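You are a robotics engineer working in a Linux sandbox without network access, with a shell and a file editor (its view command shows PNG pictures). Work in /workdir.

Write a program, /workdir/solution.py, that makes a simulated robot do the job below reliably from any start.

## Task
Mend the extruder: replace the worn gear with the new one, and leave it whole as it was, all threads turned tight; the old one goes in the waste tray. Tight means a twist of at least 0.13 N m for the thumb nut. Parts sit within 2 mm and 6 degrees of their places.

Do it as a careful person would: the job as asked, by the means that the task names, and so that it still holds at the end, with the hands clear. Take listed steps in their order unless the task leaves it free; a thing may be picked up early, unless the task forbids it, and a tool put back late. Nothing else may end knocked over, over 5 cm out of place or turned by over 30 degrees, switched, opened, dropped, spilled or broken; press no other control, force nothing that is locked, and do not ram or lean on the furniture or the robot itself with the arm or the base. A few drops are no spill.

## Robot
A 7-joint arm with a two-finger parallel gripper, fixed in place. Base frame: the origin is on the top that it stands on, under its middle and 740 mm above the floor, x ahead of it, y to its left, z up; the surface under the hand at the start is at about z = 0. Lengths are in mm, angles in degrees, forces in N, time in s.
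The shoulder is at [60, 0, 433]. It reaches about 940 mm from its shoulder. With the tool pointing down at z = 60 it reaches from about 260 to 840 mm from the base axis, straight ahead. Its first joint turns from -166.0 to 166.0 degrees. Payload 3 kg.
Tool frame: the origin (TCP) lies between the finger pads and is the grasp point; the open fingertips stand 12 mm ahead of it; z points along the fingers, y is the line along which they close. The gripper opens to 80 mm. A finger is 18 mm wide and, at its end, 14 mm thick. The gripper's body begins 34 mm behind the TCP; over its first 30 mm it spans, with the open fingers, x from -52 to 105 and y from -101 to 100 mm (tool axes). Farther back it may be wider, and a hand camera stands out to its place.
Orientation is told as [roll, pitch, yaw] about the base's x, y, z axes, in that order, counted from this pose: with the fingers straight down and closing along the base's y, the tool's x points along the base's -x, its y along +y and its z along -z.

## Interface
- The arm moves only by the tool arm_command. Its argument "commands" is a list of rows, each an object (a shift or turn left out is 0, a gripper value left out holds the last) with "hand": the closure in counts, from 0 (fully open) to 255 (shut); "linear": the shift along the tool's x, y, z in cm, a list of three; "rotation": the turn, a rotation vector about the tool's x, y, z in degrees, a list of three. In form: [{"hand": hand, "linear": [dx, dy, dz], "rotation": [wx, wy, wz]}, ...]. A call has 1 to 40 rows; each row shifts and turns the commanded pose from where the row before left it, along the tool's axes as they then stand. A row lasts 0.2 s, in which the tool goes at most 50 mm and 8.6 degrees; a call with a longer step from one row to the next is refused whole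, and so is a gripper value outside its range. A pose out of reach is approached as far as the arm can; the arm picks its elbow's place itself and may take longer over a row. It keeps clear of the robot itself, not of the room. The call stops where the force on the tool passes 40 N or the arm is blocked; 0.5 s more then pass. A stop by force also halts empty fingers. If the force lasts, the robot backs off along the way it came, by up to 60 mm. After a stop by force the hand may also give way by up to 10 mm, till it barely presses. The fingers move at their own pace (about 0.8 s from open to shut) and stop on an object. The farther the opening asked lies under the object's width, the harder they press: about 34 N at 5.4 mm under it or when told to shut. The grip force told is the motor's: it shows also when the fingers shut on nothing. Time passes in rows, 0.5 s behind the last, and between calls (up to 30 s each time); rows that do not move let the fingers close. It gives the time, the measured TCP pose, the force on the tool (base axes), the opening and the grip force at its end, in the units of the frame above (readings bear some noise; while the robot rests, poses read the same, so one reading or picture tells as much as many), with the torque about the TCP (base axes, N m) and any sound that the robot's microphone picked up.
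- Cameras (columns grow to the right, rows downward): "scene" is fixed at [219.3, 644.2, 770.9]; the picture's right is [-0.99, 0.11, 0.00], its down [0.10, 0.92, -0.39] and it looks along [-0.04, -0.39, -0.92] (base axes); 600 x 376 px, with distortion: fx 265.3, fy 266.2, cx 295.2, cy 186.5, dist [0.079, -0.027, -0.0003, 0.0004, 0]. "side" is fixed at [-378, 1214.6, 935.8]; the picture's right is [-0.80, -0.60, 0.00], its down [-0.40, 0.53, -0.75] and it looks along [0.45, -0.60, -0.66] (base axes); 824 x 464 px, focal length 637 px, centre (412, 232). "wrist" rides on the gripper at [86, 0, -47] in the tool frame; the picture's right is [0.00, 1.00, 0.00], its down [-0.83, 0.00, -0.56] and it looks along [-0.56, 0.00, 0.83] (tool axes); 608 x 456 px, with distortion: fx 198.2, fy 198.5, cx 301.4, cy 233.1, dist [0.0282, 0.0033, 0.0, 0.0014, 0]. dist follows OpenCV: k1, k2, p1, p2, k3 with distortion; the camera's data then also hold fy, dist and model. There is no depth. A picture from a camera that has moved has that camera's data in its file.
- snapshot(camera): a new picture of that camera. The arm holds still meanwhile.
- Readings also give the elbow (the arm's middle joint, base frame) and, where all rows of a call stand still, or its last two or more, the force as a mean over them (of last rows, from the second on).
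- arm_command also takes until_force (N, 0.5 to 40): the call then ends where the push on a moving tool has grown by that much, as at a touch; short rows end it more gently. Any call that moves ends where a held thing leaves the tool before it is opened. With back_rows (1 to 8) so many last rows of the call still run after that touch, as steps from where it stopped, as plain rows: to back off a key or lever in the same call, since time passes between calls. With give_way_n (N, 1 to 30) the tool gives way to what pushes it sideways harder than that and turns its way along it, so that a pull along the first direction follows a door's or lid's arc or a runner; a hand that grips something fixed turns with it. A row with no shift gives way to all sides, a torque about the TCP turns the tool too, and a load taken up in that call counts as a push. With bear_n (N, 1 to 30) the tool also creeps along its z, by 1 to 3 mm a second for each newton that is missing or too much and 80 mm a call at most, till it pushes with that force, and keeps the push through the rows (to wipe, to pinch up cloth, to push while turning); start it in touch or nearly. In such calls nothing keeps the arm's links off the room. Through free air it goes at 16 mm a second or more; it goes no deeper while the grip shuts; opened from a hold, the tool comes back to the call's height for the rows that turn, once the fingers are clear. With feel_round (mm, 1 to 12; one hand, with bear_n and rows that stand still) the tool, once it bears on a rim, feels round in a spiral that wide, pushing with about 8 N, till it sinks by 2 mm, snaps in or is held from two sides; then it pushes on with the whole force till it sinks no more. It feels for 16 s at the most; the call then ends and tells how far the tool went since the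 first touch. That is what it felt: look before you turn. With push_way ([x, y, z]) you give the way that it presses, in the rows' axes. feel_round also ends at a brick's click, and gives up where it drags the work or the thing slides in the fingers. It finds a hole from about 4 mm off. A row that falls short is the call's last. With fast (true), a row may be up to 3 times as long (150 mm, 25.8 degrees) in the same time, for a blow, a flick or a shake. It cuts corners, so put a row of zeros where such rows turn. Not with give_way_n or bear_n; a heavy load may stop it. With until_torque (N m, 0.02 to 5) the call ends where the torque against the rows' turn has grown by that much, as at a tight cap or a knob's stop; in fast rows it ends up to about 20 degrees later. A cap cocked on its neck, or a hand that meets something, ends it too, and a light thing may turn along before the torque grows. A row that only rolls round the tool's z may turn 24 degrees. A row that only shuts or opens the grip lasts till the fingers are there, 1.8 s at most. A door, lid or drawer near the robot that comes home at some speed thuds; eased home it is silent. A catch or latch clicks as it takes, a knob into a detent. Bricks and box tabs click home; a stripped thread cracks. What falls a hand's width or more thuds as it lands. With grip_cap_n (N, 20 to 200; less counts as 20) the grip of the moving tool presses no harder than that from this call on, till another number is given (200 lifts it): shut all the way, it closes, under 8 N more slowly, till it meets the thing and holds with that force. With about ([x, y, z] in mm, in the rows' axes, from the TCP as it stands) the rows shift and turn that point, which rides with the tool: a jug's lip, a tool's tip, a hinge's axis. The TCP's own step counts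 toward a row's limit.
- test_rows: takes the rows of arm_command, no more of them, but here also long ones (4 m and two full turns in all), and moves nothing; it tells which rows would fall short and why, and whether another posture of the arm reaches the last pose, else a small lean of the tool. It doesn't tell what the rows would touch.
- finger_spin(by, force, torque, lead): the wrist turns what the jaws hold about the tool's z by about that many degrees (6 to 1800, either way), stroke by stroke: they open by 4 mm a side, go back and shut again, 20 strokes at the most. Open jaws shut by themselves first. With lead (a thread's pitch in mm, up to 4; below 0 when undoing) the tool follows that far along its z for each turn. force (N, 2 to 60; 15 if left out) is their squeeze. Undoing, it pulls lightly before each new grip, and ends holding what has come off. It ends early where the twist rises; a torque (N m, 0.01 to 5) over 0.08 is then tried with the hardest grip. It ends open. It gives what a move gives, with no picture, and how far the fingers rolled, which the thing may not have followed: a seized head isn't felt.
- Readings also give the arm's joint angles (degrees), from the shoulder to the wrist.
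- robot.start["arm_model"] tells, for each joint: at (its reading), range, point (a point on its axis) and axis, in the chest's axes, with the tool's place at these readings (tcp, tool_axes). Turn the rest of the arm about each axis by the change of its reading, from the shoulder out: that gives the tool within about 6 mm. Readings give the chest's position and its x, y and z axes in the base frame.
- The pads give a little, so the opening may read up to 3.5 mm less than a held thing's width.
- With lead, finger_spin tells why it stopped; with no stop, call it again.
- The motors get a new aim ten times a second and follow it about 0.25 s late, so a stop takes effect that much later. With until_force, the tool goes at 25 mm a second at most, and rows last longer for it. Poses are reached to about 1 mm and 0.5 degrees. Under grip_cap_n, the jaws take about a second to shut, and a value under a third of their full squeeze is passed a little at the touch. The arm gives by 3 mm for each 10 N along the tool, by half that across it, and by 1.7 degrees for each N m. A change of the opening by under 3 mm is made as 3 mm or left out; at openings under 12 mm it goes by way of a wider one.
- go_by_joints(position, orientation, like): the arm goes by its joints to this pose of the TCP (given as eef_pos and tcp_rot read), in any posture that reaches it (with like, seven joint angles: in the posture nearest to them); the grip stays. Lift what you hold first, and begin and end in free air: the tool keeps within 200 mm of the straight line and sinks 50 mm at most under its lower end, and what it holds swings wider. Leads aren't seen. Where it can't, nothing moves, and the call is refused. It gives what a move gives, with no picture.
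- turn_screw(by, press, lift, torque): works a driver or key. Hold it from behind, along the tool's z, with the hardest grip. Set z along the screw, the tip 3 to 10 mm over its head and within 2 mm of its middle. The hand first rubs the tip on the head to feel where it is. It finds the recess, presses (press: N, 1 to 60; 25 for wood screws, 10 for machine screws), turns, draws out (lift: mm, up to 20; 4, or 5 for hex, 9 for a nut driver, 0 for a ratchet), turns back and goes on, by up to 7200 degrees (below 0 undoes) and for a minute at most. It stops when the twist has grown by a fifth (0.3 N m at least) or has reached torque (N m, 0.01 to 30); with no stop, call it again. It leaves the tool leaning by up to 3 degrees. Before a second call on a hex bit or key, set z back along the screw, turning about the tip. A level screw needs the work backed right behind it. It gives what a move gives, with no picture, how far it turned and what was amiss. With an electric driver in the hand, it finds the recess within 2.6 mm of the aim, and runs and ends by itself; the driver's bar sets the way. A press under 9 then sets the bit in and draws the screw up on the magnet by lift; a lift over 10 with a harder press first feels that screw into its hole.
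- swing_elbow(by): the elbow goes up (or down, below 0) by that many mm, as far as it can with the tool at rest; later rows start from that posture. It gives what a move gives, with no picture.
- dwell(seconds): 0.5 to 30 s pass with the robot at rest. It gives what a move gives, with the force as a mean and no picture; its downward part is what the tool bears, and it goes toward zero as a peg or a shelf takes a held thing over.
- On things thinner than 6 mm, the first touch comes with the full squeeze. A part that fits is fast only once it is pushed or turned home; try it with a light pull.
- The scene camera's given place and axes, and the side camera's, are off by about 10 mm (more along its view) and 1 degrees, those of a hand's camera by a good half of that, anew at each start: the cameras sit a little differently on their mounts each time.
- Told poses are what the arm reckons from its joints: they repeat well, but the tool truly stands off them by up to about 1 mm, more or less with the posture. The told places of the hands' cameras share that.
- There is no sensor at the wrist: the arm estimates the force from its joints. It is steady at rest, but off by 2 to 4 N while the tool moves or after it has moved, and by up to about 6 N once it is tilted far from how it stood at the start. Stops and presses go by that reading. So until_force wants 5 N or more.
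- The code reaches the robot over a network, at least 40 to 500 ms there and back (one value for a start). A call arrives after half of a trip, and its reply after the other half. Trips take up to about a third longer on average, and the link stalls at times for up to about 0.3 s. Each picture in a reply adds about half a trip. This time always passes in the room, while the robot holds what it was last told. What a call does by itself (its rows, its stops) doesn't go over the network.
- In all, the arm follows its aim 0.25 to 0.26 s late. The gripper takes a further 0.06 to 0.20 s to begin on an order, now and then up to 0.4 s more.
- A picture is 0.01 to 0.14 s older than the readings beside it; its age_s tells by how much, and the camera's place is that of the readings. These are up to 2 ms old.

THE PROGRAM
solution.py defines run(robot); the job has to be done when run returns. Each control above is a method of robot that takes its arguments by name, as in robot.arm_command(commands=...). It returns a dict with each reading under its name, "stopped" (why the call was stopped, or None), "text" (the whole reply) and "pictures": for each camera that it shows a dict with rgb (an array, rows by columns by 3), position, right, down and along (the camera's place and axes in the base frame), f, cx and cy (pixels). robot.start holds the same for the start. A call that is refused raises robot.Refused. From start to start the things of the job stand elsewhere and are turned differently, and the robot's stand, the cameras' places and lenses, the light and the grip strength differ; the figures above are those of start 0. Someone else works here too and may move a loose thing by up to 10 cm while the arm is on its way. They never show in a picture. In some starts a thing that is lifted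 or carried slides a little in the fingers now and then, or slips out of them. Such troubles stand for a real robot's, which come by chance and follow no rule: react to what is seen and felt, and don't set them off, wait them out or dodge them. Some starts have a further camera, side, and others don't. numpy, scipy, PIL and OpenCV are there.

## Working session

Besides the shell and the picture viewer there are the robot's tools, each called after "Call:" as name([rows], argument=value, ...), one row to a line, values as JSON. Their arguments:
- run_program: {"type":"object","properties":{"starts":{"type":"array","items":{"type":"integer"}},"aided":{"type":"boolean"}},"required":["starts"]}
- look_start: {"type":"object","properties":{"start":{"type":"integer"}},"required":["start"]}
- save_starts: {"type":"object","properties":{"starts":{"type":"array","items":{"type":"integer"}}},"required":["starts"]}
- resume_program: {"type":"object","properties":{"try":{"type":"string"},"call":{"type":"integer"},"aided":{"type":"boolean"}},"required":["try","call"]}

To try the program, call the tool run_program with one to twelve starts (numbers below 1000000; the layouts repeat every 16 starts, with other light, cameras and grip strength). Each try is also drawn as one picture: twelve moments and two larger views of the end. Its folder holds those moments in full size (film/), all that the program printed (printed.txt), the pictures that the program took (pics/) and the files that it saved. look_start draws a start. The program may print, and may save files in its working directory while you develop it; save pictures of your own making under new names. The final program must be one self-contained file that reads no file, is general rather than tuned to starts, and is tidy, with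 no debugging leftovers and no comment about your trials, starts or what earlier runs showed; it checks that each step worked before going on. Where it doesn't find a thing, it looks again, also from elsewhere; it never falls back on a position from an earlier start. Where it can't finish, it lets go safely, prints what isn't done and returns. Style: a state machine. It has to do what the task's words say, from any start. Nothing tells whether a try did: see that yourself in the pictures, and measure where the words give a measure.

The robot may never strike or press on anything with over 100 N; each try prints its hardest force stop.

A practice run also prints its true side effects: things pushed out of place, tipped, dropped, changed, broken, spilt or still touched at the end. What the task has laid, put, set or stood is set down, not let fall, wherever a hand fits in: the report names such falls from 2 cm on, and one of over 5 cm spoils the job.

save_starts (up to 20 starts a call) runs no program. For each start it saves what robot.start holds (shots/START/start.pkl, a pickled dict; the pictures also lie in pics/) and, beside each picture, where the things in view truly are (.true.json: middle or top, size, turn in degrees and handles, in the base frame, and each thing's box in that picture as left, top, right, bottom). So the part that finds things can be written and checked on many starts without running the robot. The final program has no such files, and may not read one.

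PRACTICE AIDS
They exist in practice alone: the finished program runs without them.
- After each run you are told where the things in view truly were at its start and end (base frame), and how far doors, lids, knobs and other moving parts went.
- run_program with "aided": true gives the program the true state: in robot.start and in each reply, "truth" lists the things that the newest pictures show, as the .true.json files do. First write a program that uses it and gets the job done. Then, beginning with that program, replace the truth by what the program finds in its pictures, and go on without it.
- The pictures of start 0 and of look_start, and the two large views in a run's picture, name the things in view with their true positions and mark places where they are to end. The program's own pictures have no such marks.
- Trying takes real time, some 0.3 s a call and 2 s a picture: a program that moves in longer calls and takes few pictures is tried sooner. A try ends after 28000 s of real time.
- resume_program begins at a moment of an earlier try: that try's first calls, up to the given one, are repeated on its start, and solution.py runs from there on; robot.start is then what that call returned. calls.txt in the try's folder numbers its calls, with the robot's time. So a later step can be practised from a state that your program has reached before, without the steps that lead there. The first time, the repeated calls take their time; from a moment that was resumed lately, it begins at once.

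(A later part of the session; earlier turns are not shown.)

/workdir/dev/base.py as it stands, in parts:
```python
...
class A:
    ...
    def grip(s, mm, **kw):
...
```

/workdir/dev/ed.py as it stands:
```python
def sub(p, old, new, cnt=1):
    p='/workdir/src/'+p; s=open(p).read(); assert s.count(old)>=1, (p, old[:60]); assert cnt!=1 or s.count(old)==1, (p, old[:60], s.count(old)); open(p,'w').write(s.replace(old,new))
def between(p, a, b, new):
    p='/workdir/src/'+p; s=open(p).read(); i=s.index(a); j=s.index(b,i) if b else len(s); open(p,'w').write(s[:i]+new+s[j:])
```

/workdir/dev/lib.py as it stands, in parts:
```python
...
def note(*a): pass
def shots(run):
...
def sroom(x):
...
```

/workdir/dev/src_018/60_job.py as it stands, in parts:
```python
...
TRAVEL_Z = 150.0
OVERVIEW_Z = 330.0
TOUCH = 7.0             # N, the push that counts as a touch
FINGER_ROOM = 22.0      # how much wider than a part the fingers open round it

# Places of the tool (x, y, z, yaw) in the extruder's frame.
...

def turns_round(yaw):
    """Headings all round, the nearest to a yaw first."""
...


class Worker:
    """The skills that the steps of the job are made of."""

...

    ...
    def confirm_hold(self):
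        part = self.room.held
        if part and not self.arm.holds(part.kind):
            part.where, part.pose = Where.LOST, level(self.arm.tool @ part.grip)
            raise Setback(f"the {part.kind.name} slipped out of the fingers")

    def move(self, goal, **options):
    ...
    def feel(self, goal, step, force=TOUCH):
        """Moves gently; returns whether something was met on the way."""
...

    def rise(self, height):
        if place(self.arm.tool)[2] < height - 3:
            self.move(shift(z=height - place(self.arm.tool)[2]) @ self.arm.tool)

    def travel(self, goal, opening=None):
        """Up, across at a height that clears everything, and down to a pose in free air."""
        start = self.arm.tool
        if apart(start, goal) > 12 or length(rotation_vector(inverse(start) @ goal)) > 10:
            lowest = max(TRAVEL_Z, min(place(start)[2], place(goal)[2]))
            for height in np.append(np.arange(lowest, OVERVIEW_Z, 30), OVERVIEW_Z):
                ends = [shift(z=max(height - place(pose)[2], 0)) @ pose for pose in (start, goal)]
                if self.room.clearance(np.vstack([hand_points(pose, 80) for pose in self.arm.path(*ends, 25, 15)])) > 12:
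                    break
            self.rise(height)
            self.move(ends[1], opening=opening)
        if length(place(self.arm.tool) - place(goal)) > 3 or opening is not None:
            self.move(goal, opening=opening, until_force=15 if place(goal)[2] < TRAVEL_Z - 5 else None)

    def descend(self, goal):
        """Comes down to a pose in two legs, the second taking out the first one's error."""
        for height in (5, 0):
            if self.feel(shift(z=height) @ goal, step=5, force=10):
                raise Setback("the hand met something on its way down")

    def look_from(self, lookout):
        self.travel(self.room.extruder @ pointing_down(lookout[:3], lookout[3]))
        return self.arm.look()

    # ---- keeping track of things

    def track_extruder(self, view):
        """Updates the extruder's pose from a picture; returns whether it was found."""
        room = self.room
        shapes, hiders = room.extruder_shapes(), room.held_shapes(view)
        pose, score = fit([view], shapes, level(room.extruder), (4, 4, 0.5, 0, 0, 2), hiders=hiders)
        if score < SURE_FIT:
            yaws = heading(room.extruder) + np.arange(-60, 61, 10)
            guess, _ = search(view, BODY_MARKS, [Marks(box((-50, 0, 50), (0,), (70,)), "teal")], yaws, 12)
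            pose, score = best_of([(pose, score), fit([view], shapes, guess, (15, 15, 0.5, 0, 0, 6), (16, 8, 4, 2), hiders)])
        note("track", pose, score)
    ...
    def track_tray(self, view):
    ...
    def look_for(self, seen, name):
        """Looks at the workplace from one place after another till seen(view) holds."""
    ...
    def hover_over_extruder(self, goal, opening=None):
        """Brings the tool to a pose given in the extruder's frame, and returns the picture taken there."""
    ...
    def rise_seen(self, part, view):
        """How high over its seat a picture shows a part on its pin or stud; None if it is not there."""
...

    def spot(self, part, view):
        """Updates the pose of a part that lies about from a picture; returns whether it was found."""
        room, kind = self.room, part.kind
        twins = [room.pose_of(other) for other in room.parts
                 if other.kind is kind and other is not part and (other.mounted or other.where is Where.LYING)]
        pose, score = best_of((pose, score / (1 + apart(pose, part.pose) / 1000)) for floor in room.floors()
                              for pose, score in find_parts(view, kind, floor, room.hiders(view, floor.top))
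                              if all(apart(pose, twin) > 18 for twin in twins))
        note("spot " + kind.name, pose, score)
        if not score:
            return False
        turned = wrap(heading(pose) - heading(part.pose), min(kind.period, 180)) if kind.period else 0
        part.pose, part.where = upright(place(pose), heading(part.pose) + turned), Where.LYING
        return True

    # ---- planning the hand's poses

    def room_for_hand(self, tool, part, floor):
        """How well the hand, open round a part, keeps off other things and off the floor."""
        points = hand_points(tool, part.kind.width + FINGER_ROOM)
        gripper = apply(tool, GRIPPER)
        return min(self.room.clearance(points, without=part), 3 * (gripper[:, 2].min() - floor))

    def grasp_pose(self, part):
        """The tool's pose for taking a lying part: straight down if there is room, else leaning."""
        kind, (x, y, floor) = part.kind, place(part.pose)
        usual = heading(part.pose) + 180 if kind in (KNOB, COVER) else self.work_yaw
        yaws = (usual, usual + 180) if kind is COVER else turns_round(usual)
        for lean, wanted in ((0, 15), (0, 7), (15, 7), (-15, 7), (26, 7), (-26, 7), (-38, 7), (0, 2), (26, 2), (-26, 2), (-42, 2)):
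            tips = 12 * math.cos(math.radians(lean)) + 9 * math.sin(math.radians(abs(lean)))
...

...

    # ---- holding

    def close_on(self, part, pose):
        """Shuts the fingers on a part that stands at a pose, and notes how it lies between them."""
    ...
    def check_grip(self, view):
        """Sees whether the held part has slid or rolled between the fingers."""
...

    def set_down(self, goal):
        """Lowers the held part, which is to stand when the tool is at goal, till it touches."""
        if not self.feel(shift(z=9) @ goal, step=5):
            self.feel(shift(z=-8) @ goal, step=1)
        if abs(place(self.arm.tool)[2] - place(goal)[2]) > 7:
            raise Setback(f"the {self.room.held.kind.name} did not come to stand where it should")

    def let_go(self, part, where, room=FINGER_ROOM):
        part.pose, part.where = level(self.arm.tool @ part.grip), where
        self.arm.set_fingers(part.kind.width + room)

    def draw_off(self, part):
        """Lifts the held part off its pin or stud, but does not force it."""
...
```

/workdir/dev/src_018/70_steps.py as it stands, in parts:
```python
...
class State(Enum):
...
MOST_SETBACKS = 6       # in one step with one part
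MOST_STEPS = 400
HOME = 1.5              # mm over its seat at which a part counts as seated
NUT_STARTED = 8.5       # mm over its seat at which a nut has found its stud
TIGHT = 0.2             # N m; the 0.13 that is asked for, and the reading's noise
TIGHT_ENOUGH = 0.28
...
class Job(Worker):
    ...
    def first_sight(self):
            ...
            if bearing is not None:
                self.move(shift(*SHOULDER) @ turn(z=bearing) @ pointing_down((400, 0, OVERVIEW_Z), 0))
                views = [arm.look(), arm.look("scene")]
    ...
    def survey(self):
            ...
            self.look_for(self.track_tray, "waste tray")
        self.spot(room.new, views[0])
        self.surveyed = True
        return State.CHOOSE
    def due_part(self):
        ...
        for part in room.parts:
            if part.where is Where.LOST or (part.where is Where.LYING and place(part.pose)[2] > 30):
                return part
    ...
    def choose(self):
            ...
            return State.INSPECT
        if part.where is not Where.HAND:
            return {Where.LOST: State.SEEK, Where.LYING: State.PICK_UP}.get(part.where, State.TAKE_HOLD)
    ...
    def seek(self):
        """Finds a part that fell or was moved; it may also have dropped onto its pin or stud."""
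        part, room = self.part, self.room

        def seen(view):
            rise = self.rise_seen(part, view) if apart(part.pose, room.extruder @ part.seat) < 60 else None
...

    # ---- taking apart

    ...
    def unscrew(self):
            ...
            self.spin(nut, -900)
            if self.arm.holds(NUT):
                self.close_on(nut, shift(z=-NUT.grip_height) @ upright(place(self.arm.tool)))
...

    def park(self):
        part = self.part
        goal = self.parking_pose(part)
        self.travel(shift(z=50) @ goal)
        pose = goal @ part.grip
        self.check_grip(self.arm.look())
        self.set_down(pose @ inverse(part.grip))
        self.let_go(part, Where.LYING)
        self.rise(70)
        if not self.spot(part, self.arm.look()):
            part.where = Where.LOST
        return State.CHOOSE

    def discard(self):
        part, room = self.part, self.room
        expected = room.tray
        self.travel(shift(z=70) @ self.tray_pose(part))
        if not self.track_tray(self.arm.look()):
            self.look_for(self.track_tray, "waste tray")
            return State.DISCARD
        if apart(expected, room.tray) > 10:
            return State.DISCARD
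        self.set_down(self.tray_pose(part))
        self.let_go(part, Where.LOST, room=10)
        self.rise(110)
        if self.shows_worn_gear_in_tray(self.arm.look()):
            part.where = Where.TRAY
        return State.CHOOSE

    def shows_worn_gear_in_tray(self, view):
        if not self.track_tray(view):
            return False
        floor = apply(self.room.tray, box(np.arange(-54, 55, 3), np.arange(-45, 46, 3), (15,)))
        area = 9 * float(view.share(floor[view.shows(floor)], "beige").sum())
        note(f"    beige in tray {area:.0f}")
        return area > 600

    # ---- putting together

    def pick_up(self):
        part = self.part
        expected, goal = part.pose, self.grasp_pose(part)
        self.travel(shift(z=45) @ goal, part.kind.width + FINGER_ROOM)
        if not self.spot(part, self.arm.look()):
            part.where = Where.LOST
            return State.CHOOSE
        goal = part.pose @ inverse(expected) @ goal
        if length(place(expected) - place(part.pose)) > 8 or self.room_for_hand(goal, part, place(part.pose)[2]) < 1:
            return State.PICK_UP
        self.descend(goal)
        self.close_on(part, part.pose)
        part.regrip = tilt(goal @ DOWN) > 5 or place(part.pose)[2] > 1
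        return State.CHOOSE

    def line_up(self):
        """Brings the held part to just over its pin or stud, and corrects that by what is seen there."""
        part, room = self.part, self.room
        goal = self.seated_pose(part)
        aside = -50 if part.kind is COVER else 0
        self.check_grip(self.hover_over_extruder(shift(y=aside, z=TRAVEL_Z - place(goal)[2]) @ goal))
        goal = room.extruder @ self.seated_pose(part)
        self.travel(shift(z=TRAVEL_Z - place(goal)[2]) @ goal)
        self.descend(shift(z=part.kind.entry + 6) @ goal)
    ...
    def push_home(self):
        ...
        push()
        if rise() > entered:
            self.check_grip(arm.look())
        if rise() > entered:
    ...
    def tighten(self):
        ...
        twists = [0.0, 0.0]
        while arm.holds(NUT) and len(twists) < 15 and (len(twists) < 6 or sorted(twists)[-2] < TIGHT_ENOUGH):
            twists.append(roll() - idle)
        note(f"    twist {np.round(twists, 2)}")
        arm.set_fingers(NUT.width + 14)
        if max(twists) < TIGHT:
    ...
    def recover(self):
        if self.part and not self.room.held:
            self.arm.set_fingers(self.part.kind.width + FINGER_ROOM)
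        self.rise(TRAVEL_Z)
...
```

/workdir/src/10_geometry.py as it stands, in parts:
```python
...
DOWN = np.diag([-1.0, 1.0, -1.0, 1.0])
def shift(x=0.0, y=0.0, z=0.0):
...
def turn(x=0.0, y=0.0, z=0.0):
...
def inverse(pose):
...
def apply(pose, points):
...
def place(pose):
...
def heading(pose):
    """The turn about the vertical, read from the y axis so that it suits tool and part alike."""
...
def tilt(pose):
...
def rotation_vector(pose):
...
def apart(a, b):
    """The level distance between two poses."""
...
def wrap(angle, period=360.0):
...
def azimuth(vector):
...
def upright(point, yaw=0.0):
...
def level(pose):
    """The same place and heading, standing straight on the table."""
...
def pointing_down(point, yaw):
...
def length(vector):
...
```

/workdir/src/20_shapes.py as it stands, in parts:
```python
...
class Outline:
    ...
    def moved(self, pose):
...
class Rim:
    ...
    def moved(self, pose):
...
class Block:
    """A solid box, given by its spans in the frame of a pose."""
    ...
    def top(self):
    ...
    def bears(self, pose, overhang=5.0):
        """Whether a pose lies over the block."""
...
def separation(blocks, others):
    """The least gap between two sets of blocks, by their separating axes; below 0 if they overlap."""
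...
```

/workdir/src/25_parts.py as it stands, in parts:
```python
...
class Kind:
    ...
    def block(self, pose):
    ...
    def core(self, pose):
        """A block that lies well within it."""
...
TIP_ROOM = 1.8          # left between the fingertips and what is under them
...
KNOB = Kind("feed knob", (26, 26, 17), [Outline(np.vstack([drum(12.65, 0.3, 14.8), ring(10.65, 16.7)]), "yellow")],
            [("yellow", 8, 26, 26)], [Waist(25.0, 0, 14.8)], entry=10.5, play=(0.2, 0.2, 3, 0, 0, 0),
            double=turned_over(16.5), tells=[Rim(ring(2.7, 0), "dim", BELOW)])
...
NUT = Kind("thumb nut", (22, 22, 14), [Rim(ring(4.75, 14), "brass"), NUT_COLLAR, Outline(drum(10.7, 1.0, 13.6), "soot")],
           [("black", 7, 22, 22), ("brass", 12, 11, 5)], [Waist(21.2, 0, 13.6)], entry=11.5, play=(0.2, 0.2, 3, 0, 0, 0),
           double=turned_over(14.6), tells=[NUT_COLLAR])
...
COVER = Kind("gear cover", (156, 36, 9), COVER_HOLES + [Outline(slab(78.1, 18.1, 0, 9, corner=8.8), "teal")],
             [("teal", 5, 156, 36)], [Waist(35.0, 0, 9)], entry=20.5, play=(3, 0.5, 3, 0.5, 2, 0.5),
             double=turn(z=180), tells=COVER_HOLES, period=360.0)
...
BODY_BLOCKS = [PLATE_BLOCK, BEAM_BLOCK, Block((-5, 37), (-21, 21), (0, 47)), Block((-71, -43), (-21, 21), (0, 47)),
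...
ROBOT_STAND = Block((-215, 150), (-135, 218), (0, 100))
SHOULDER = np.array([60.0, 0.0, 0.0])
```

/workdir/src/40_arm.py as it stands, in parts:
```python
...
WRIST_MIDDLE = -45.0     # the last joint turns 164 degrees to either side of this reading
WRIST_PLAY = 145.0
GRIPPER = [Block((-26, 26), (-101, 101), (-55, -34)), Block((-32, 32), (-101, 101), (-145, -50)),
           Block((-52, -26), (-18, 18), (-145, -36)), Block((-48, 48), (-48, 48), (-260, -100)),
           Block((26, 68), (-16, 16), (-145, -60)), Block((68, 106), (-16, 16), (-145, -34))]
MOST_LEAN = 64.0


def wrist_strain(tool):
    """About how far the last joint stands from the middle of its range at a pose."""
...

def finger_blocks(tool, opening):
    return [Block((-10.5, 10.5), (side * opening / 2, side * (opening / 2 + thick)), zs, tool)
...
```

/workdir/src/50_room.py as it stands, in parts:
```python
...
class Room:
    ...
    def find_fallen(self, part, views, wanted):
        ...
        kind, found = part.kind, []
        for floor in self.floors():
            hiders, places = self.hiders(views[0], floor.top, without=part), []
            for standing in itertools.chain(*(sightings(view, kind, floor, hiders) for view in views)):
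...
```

```bash
cd /workdir/dev; python3 - <<'E'
from ed import *
p='40_arm.py'
between(p,'def wrist_strain','def finger_blocks','''def wrist_frame(tool):
    """The tool's frame, moved to the arm's wrist and turned so that x points from the flange to it."""
    toward_shoulder = tool[:3, :3].T @ ((SHOULDER - place(tool)) * [1, 1, 0])
    return tool @ turn(z=azimuth(toward_shoulder)) @ shift(88, 0, -207)


def suits_arm(tool):
    """Whether a pose is roughly within the arm's length and the range of its last joint."""
    last_joint = azimuth(place(tool) - SHOULDER) - heading(tool)
    return abs(wrap(last_joint - WRIST_MIDDLE)) < WRIST_PLAY and length(place(wrist_frame(tool)) - SHOULDER) < ARM_LENGTH


def body_blocks(tool):
    """The gripper without its fingers, the camera and the wrist, with the tool at a pose."""
    return moved(GRIPPER, tool) + [WRIST.moved(wrist_frame(tool))]


''')
sub(p,'MOST_LEAN = 64.0\n','WRIST = Block((-58, 58), (-130, 130), (-58, 58))\n')
sub(p,'WRIST_PLAY = 145.0\n','WRIST_PLAY = 145.0\nARM_LENGTH = 716.0       # from the shoulder to the wrist\n')
sub('25_parts.py','SHOULDER = np.array([60.0, 0.0, 0.0])','SHOULDER = np.array([60.0, 0.0, 433.0])')
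E
cat > ../src/55_planning.py <<'E'
# ---------------------------------------------------------------- planning the hand's poses

MOST_LEAN = 64.0
FINGER_ROOM = 22.0      # how much wider than a part the fingers open round it
NARROW_ROOM = 9.0       # the same where there is little room


def turns_round(yaw):
    """Headings all round, the nearest to a yaw first."""
    return yaw + np.array(sorted(range(-180, 180, 15), key=abs))


def grasps(part, usual_yaw):
    """The ways to take a lying part across its waist: how awkward each is, and the tool's pose."""
    kind, waist = part.kind, part.waist
    spins, slides = ((0, 180), (0, -30, 30, -60, 60)) if kind is COVER else (range(0, 360, 15), (0,))
    starts = [(slide, part.pose @ shift(slide, 0, (waist.foot + waist.top) / 2) @ turn(z=spin) @ DOWN)
              for spin in spins for slide in slides]
    for pitch, roll in itertools.product(range(-180, 180, 3), (0, -14, 14)):
        # A wheel that is to be stood on its teeth is held nearer to the rim that will be on top.
        aside = math.copysign(8, -pitch) if kind.toothed and abs(pitch) > 115 else 0
        pitched = shift(-aside) @ turn(y=pitch) @ turn(x=roll)
        unturned = abs(pitch - np.clip(pitch, -26, 60))
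        for slide, start in starts:
            centred = start @ pitched
            if centred[2, 2] > -math.cos(math.radians(MOST_LEAN)):
                continue
            up = centred[2, :3] * [1, 0, 1] / length(centred[2, ::2][:2])
            half = (waist.top - waist.foot) / 2 * abs(part.pose[:3, 2] @ centred[:3, :3] @ up)
            effort = (unturned + 20 * (pitch != 0) + abs(pitch) / 10 + 2 * abs(roll) + abs(slide) / 3
                      + abs(wrap(heading(centred) - usual_yaw)) / 30)
            for shallow, tips in ((0, min(TIP_ROOM - half, half - 7)), (15, half - 4.5)):
                yield effort + shallow, centred @ shift(*up * (tips + tip_depth(up)))


def grasp_poses(room, part):
    """Poses of the tool, with openings, at which the hand has room to take a lying part and draw it out; the best first."""
    kind, obstacles = part.kind, room.obstacles(without=part)
    usual_yaw = heading(part.pose if kind in (KNOB, COVER) else room.extruder) + 180
    hemmed_in = min(separation([kind.block(part.pose)], obstacles), 0) - 1
    ranked = []
    for effort, tool in grasps(part, usual_yaw):
        ranked += [(effort + extra, margin, tool) for extra, margin in ((0, 12), (10, 6), (25, 2.5))]
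    for _, margin, tool in sorted(ranked, key=lambda entry: entry[0]):
        body = body_blocks(tool)
        if not suits_arm(tool) or min(block.foot for block in body) < 2.5 or separation(body, obstacles) < margin:
            continue
        drawn_out = [kind.block(shift(*-way * tool[:3, 2]) @ part.pose) for way in (15, 30, 45)]
        for opening in part.waist.width + np.array([FINGER_ROOM, NARROW_ROOM]):
            if room.clearance(finger_blocks(tool, opening), without=part) > 0.3 and separation(drawn_out, obstacles) > hemmed_in:
                yield tool, opening
                break


def stance(part):
    """The tool's pose, over a place on a floor, for setting the held part down as nearly upright as the hand allows."""
    kind, axis = part.kind, part.grip[:3, 2]
    pitch = math.degrees(math.atan2(axis[0], -axis[2]))
    for short in range(int(abs(pitch)) + 1):
        tool = inverse(part.grip) @ turn(y=-math.copysign(short, pitch))
        pose = tool @ part.grip
        tool = shift(*-place(pose @ kind.middle)[:2], -kind.lowest(pose)) @ tool
        lift = max(0.3 - min(block.foot for block in finger_blocks(tool, part.waist.width)), 0)
        may_topple_back = kind.toothed and 65 < short < 90
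        if tilt(tool @ DOWN) <= MOST_LEAN and not may_topple_back and min(block.foot for block in moved(GRIPPER, tool)) + lift > 2:
            break
    return shift(z=lift) @ tool


def parking_places(room, part):
    """Poses on the free table in front of the extruder at which the held part can be set down; the best first."""
    kind, held, obstacles = part.kind, stance(part), room.obstacles()
    yaws = (0, 180) if kind is COVER else turns_round(0 if kind is KNOB else 180 - heading(held))
    spots = sorted(itertools.product(range(-260, 261, 20), (-195, -230, -270)), key=lambda spot: abs(spot[0]) - 5 * spot[1])
    for margin, (x, y) in itertools.product((45, 25), spots):
        if separation([kind.block(level(room.extruder) @ shift(x, y))], obstacles) < margin:
            continue
        for yaw in yaws:
            pose = level(room.extruder) @ upright((x, y, 0), yaw)
            hand = hand_blocks(pose @ held, part.waist.width + FINGER_ROOM)
            if suits_arm(pose @ held) and min(block.foot for block in hand) > 0 and separation(hand, obstacles) > 13:
                yield pose


def tray_poses(room, part):
    """Poses of the tool for setting the worn gear in the tray, leaning outward if that is far away; the best first."""
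    outward = azimuth(place(room.tray) - SHOULDER)
    inward = np.clip(apply(turn(z=outward - heading(room.tray)), (-30, 0, 0))[:2], (-22, -12), (22, 12))
    for lean, pull in ((0, 0), (0, 0.7), (10, 1), (16, 1), (22, 1), (30, 1)):
        foot = apply(room.tray, (*inward * pull, TRAY_FLOOR.top + 25 * math.sin(math.radians(lean))))
        leaning = turn(z=outward) @ turn(y=-lean) @ turn(z=-outward)
        for yaw in turns_round(heading(room.extruder) + 180 - heading(inverse(part.grip))):
            tool = shift(*foot) @ leaning @ turn(z=yaw) @ inverse(part.grip)
            if (suits_arm(shift(*apply(turn(z=outward), (8, 0, -5))) @ tool) and room.clearance(body_blocks(tool)) > 12
                    and room.clearance(finger_blocks(tool, part.waist.width + NARROW_ROOM)) > 1):
                yield tool


def seated_pose(room, part):
    """The tool's pose, in the extruder's frame, at which the held part sits in its place."""
    poses = [part.seat @ turn(z=spin) @ inverse(part.grip) for spin in np.arange(0, 360, part.kind.period or 15)]
    if part.kind is KNOB and suits_arm(room.extruder @ poses[0]):
        return poses[0]
    return min(poses, key=lambda pose: abs(wrap(heading(pose) - 180)))


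def viewpoints(room, point):
    """Poses of the tool from which the hand camera sees a point from all sides."""
    outward = (point - SHOULDER) * [1, 1, 0]
    point = point + outward * (np.clip(length(outward), 280, 740) / length(outward) - 1)
    for yaw in azimuth(outward) - WRIST_MIDDLE + np.array([-135, -45, 45, 135]):
        tools = (pointing_down(point + [0, 0, height], yaw) for height in range(80, 300, 20))
        yield from itertools.islice((tool for tool in tools if room.clearance(hand_blocks(tool)) > 20), 1)


E
python3 - <<'E'
from ed import *
p='60_job.py'
sub(p,"FINGER_ROOM = 22.0      # how much wider than a part the fingers open round it\n","STANDOFF = 45.0         # from where the hand goes in along its fingers\n")
between(p,'def turns_round','class Worker','')
sub(p,"self.arm.holds(part.kind):\n            part.where","self.arm.holds(part):\n            part.where")
between(p,'    def rise(self','    def look_from','''    def rise(self, height):
        if place(self.arm.tool)[2] < STANDOFF and tilt(self.arm.tool @ DOWN) > 25:
            self.move(self.arm.tool @ shift(z=-STANDOFF))
        if place(self.arm.tool)[2] < height - 3:
            self.move(shift(z=height - place(self.arm.tool)[2]) @ self.arm.tool)

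    def way_is_clear(self, start, goal):
        part, tools = self.room.held, self.arm.path(start, goal, 25, 15)
        load = [part.kind.block(tool @ part.grip) for tool in tools if part]
        return self.room.clearance(load + [block for tool in tools for block in hand_blocks(tool)]) > 10

    def travel(self, goal, opening=None):
        """Up, across at a height that clears everything, and down to a pose in free air."""
        start = self.arm.tool
        if apart(start, goal) > 12 or length(rotation_vector(inverse(start) @ goal)) > 10:
            lowest = max(TRAVEL_Z, min(place(start)[2], place(goal)[2]))
            for height in np.append(np.arange(lowest, OVERVIEW_Z, 30), OVERVIEW_Z):
                ends = [shift(z=max(height - place(pose)[2], 0)) @ pose for pose in (start, goal)]
                if self.way_is_clear(*ends):
                    break
            self.rise(height)
            self.move(ends[1], opening=opening)
        if length(place(self.arm.tool) - place(goal)) > 3 or opening is not None:
            self.move(goal, opening=opening, until_force=15 if place(goal)[2] < TRAVEL_Z - 5 else None)

    def descend(self, goal):
        """Goes in along the fingers in two legs, the second taking out the first one's error."""
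        for short in (5, 0):
            if self.feel(goal @ shift(z=-short), step=5, force=10):
                raise Setback("the hand met something on its way down")

    def first_in_reach(self, options, tool_of, lack):
        """The first of some planned options whose pose the arm can really take."""
        for option in itertools.islice(options, 40):
            if self.arm.reaches(tool_of(option)):
                return option
        raise Setback(lack)

''')
between(p,'    def spot(self','    # ---- holding','''    def spot(self, part, view):
        """Updates the pose of a part that stands on the table from a picture; returns whether it was found."""
        found = find_standing(view, part.kind, self.room.hiders(view, without=part))
        pose, score = best_of((pose, score / (1 + apart(pose, part.pose) / 1000)) for pose, score in found)
        note("spot " + part.kind.name, pose, score)
        if score:
            turned = wrap(heading(pose) - heading(part.pose), min(part.kind.period, 180)) if part.kind.period else 0
            part.pose = upright(place(pose), heading(part.pose) + turned)
        return bool(score)

    def examine(self, part, rough):
        """Looks from all sides at what may be a lost part, to learn whether it is and just how it lies."""
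        room, kind, views = self.room, part.kind, []
        for tool in viewpoints(room, place(rough)):
            if self.arm.reaches(tool):
                self.travel(tool, opening=80)
                views.append(self.arm.look())
        pose, score = room.find_fallen(part, views, lambda standing: apart(standing, rough) < 20 + kind.size[0] / 2)
        note(f"examined {kind.name} tilt {tilt(pose):.0f} local {apply(inverse(room.extruder), place(pose @ kind.middle))}", pose @ kind.middle, score)
        if score < GOOD_FIT:
            return
        if part is room.worn and TRAY_FLOOR.moved(room.tray).bears(pose @ kind.middle, 0):
            part.where = Where.TRAY
        elif tilt(pose) < 8 and place(pose)[2] < 3 and separation([kind.block(pose)], moved(BODY_BLOCKS, room.extruder)) > 50:
            part.pose, part.where = level(pose), Where.PARKED
        else:
            part.pose, part.where = pose, Where.FALLEN

''')
sub(p,"self.arm.holds(part.kind):\n            raise","self.arm.holds(part):\n            raise")
between(p,'    def set_down','    def draw_off','''    def set_down(self, goal):
        """Lowers the held part, which is to stand when the tool is at goal, till it touches."""
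        if self.feel(shift(z=13) @ goal, step=5):
            raise Setback(f"the {self.room.held.kind.name} met something on its way down")
        self.feel(shift(z=-8) @ goal, step=1)

    def let_go(self, part, where, room=FINGER_ROOM):
        part.pose, part.where = level(self.arm.tool @ part.grip), where
        self.arm.set_fingers(part.waist.width + room)

''')
sub('50_room.py','''        for floor in self.floors():
            hiders, places''','''        for floor in self.floors() if views else ():
            hiders, places''')

p='70_steps.py'
sub(p,"MOST_STEPS = 400","MOST_STEPS = 300")
sub(p,"self.move(shift(*SHOULDER) @ turn(z=bearing)","self.move(shift(*SHOULDER[:2]) @ turn(z=bearing)")
sub(p,"        self.spot(room.new, views[0])\n","")
sub(p,"part.where is Where.LOST or (part.where is Where.LYING and place(part.pose)[2] > 30):","part.where in (Where.LOST, Where.FALLEN):")
between(p,'        if part.where is not Where.HAND:','    # ---- taking apart','''        if part.where is Where.LOST:
            return State.SEEK
        if part.where is not Where.HAND:
            return State.PICK_UP if part.lying else State.TAKE_HOLD
        if part.regrip or (part is not due and part is not room.worn):
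            return State.PARK
        return State.DISCARD if part is room.worn else State.LINE_UP

    def seek(self):
        """Finds a part wherever and however it lies; one that fell may also be on its pin or stud."""
        part, room, tried = self.part, self.room, []

        def seen(view):
            rise = self.rise_seen(part, view) if apart(part.pose, room.extruder @ part.seat) < 60 else None
            if rise is not None:
                part.where, part.rise = Where.LOOSE, rise
                return True
            pose, score = room.find_fallen(part, [view], lambda standing: all(apart(standing, other) > 25 for other in tried))
            note("glimpse", pose, score)
            if score:
                tried.append(pose @ part.kind.middle)
                self.examine(part, tried[-1])
            return part.where is not Where.LOST

        if not seen(self.arm.look()):
            self.look_for(seen, part.kind.name)
        return State.CHOOSE

''')
sub(p,'''        part, room = self.part, self.room
        view = self.hover_over_extruder(pointing_down((*place(part.seat)[:2], TRAVEL_Z), 180), part.kind.width + FINGER_ROOM)''','''        part, room = self.part, self.room
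        part.waist = part.kind.waists[0]
        view = self.hover_over_extruder(pointing_down((*place(part.seat)[:2], TRAVEL_Z), 180), part.waist.width + FINGER_ROOM)''')
sub(p,"if self.arm.holds(NUT):","if self.arm.holds(nut):")
sub(p,"while arm.holds(NUT) and","while arm.holds(nut) and")
sub(p,"arm.set_fingers(NUT.width + 14)","arm.set_fingers(nut.waist.width + 14)")
between(p,'    def park(self','    def shows_worn','''    def park(self):
        """Sets the held part on the free table; one that is held askew is turned as far toward upright as may be."""
        part = self.part
        held = stance(part)
        spot = self.first_in_reach(parking_places(self.room, part), lambda pose: pose @ held,
                                   f"there is no free place for the {part.kind.name}")
        self.travel(shift(z=50) @ spot @ held)
        if not part.regrip:
            self.check_grip(self.arm.look())
        note(f"    stance lean {tilt(stance(part) @ DOWN):.0f} part {tilt(stance(part) @ part.grip):.0f} z {place(stance(part))[2]:.1f}")
        self.set_down(spot @ stance(part))
        self.let_go(part, Where.LOST if part.regrip else Where.PARKED)
        self.rise(70)
        if part.lying and not self.spot(part, self.arm.look()):
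            part.where = Where.LOST
        return State.CHOOSE

    def discard(self):
        part, room = self.part, self.room

        def tray_pose():
            return self.first_in_reach(tray_poses(room, part), lambda tool: tool, "the waste tray is out of reach")

        expected = room.tray
        self.travel(shift(z=70) @ tray_pose())
        view = self.arm.look()
        self.check_grip(view)
        if not self.track_tray(view):
            self.look_for(self.track_tray, "waste tray")
            return State.DISCARD
        if apart(expected, room.tray) > 10:
            return State.DISCARD
        goal = tray_pose()
        self.travel(shift(z=70) @ goal)
        self.set_down(goal)
        self.let_go(part, Where.LOST, room=NARROW_ROOM)
        self.rise(110)
        if self.shows_worn_gear_in_tray(self.arm.look()):
            part.where = Where.TRAY
        return State.CHOOSE

''')
between(p,'    def pick_up(self','    def line_up','''    def pick_up(self):
        part, kind = self.part, self.part.kind
        expected, parked = part.pose, part.where is Where.PARKED
        part.waist = kind.waists[0 if tilt(part.pose) < 45 else -1]
        goal, opening = self.first_in_reach(grasp_poses(self.room, part), lambda grasp: grasp[0],
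                                            f"there is no room for the hand at the {kind.name}")
        self.travel(goal @ shift(z=-STANDOFF), opening)
        part.where = Where.LOST
        if parked and not self.spot(part, self.arm.look()):
            return State.CHOOSE
        if apart(expected, part.pose) > 8:
            return State.SEEK
        goal = part.pose @ inverse(expected) @ goal
        self.descend(goal)
        self.close_on(part, part.pose)
        part.regrip = not parked or tilt(DOWN @ part.grip) > 2 or length(place(part.grip) - [0, 0, kind.grip_height]) > 2.5
        if part.regrip and self.feel(goal @ shift(z=-STANDOFF), step=4, force=12):
            self.feel(goal, step=4)
            self.let_go(part, Where.LOST, room=NARROW_ROOM)
            raise Setback(f"the {kind.name} is caught")
        return State.CHOOSE

''')
sub(p,"self.seated_pose(part)","seated_pose(room, part)",cnt=0)
sub(p,'''        goal = self.room.extruder @ seated_pose(room, part)
        entered''','''        entered''',cnt=0) if False else None
sub(p,'''        if rise() > entered:
            self.draw_off(part)''','''        if rise() > entered or (kind is NUT and part.rise < NUT_MISSED):
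            self.draw_off(part)''')
sub(p,'TIGHT = 0.2 ','NUT_MISSED = 2.5        # mm over its seat; a nut that sinks lower has not met its thread\nTIGHT = 0.2 ')
sub(p,'''        if self.part and not self.room.held:
            self.arm.set_fingers(self.part.kind.width + FINGER_ROOM)''','''        if self.part and not self.room.held and self.arm.opening < self.part.waist.width + NARROW_ROOM - 3:
            self.arm.set_fingers(self.part.waist.width + NARROW_ROOM)''')
E
grep -n "wrist_strain\|hand_points\|kind.width\|LYING\|find_parts\|room_for_hand" ../src/*.py; grep -h -A4 '== PUSH_HOME thumb nut' ../runs/01[78]*/log.txt | grep -A1 '^#' | grep rise | tr -d '\n'
cat > t30.py <<'E'
from lib import *
S=shots('018_start21'); x=S[sorted(S)[6]]; room=sroom(x)
for p in room.parts: p.where=Where.SEAT
room.new.where=Where.LOST
def cover_map(part,att,xs,ys):
    for y in ys:
        row=''
        for X in xs:
            z=7.8 if abs(X)<110 and abs(y)<60 else 0
            part.pose=level(room.extruder)@shift(X,y,z)@att; part.where=Where.FALLEN
            part.waist=part.kind.waists[0 if tilt(part.pose)<45 else -1]
            if room.clearance([part.kind.core(part.pose)],without=part)<2: row+='   # '; continue
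            g=next(grasp_poses(room,part),None)
            if g is None: row+='   X '; continue
            rel=inverse(g[0])@part.pose; a=rel[:3,2]
            row+='%4.0f%s'%(math.degrees(math.atan2(a[0],-a[2])),'r' if abs(a[1])>.1 else ' ')
        print('%5d'%y,row)
if __name__=='__main__':
    t0=time.time(); print(); room.knob.where=Where.LOST
    cover_map(room.nuts[0],np.eye(4),(-100,-75,-50,-25,0,25,50,85),(-35,-50,-75,-100,-130)); print(time.time()-t0)
E
python3 t30.py
```

```text
    rise 5.8    rise 9.9    rise 5.8    rise 6.1    rise 6.1    rise 6.0    rise 5.9    rise 5.7    rise 5.7    rise 6.3    rise 5.8    rise 9.5    rise 6.0    rise 10.0    rise 5.8    rise 5.7    rise 6.2    rise 6.4    rise 0.0
  -35   33   60    X    X    X    X    X    X 
  -50   33   48    X    X    X   39   36  -21 
  -75  -24   42   42   39   39   39   39   -9 
 -100   18   24   27   33   36    0    0    0 
 -130    0    0    0    0    0    0    0    0 
40.20687937736511
```

```bash
cd /workdir; ls; ls src dev | head -100; wc -l src/*.py; cat dev/build.sh
```

```text
dev
pics
runs
shots
solution.py
src
start0
v
dev:
base.py
build.sh
cal010.pkl
col.py
cut.sh
drop.py
e1.py
e10.py
e11.py
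e12.py
e2.py
e3.py
e4.py
e5.py
e6.py
e7.py
e8.py
e9.py
ed.py
geo.py
last.sh
lg.sh
lib.py
sheet.py
slides.py
solution_018.py
src_018
t1.py
t10.py
t11.py
t12.py
t13.py
t14.py
t15.py
t16.py
t17.py
t18.py
t19.py
t2.py
t20.py
t21.py
t22.py
t23.py
t24.py
t25.py
t26.py
t27.py
t28.py
t29.py
t3.py
t30.py
t4.py
t5.py
t6.py
t7.py
t8.py
t9.py
wrap.py

src:
10_geometry.py
20_shapes.py
25_parts.py
30_vision.py
35_finding.py
40_arm.py
50_room.py
55_planning.py
60_job.py
70_steps.py
   93 src/10_geometry.py
  108 src/20_shapes.py
  133 src/25_parts.py
  328 src/30_vision.py
  127 src/35_finding.py
  122 src/40_arm.py
  102 src/50_room.py
  115 src/55_planning.py
  217 src/60_job.py
  402 src/70_steps.py
 1747 total
#!/bin/bash
cd /workdir; cat src/[0-9]*.py dev/wrap.py "$@" > solution.py; python3 -c "import ast;ast.parse(open('solution.py').read())"
```

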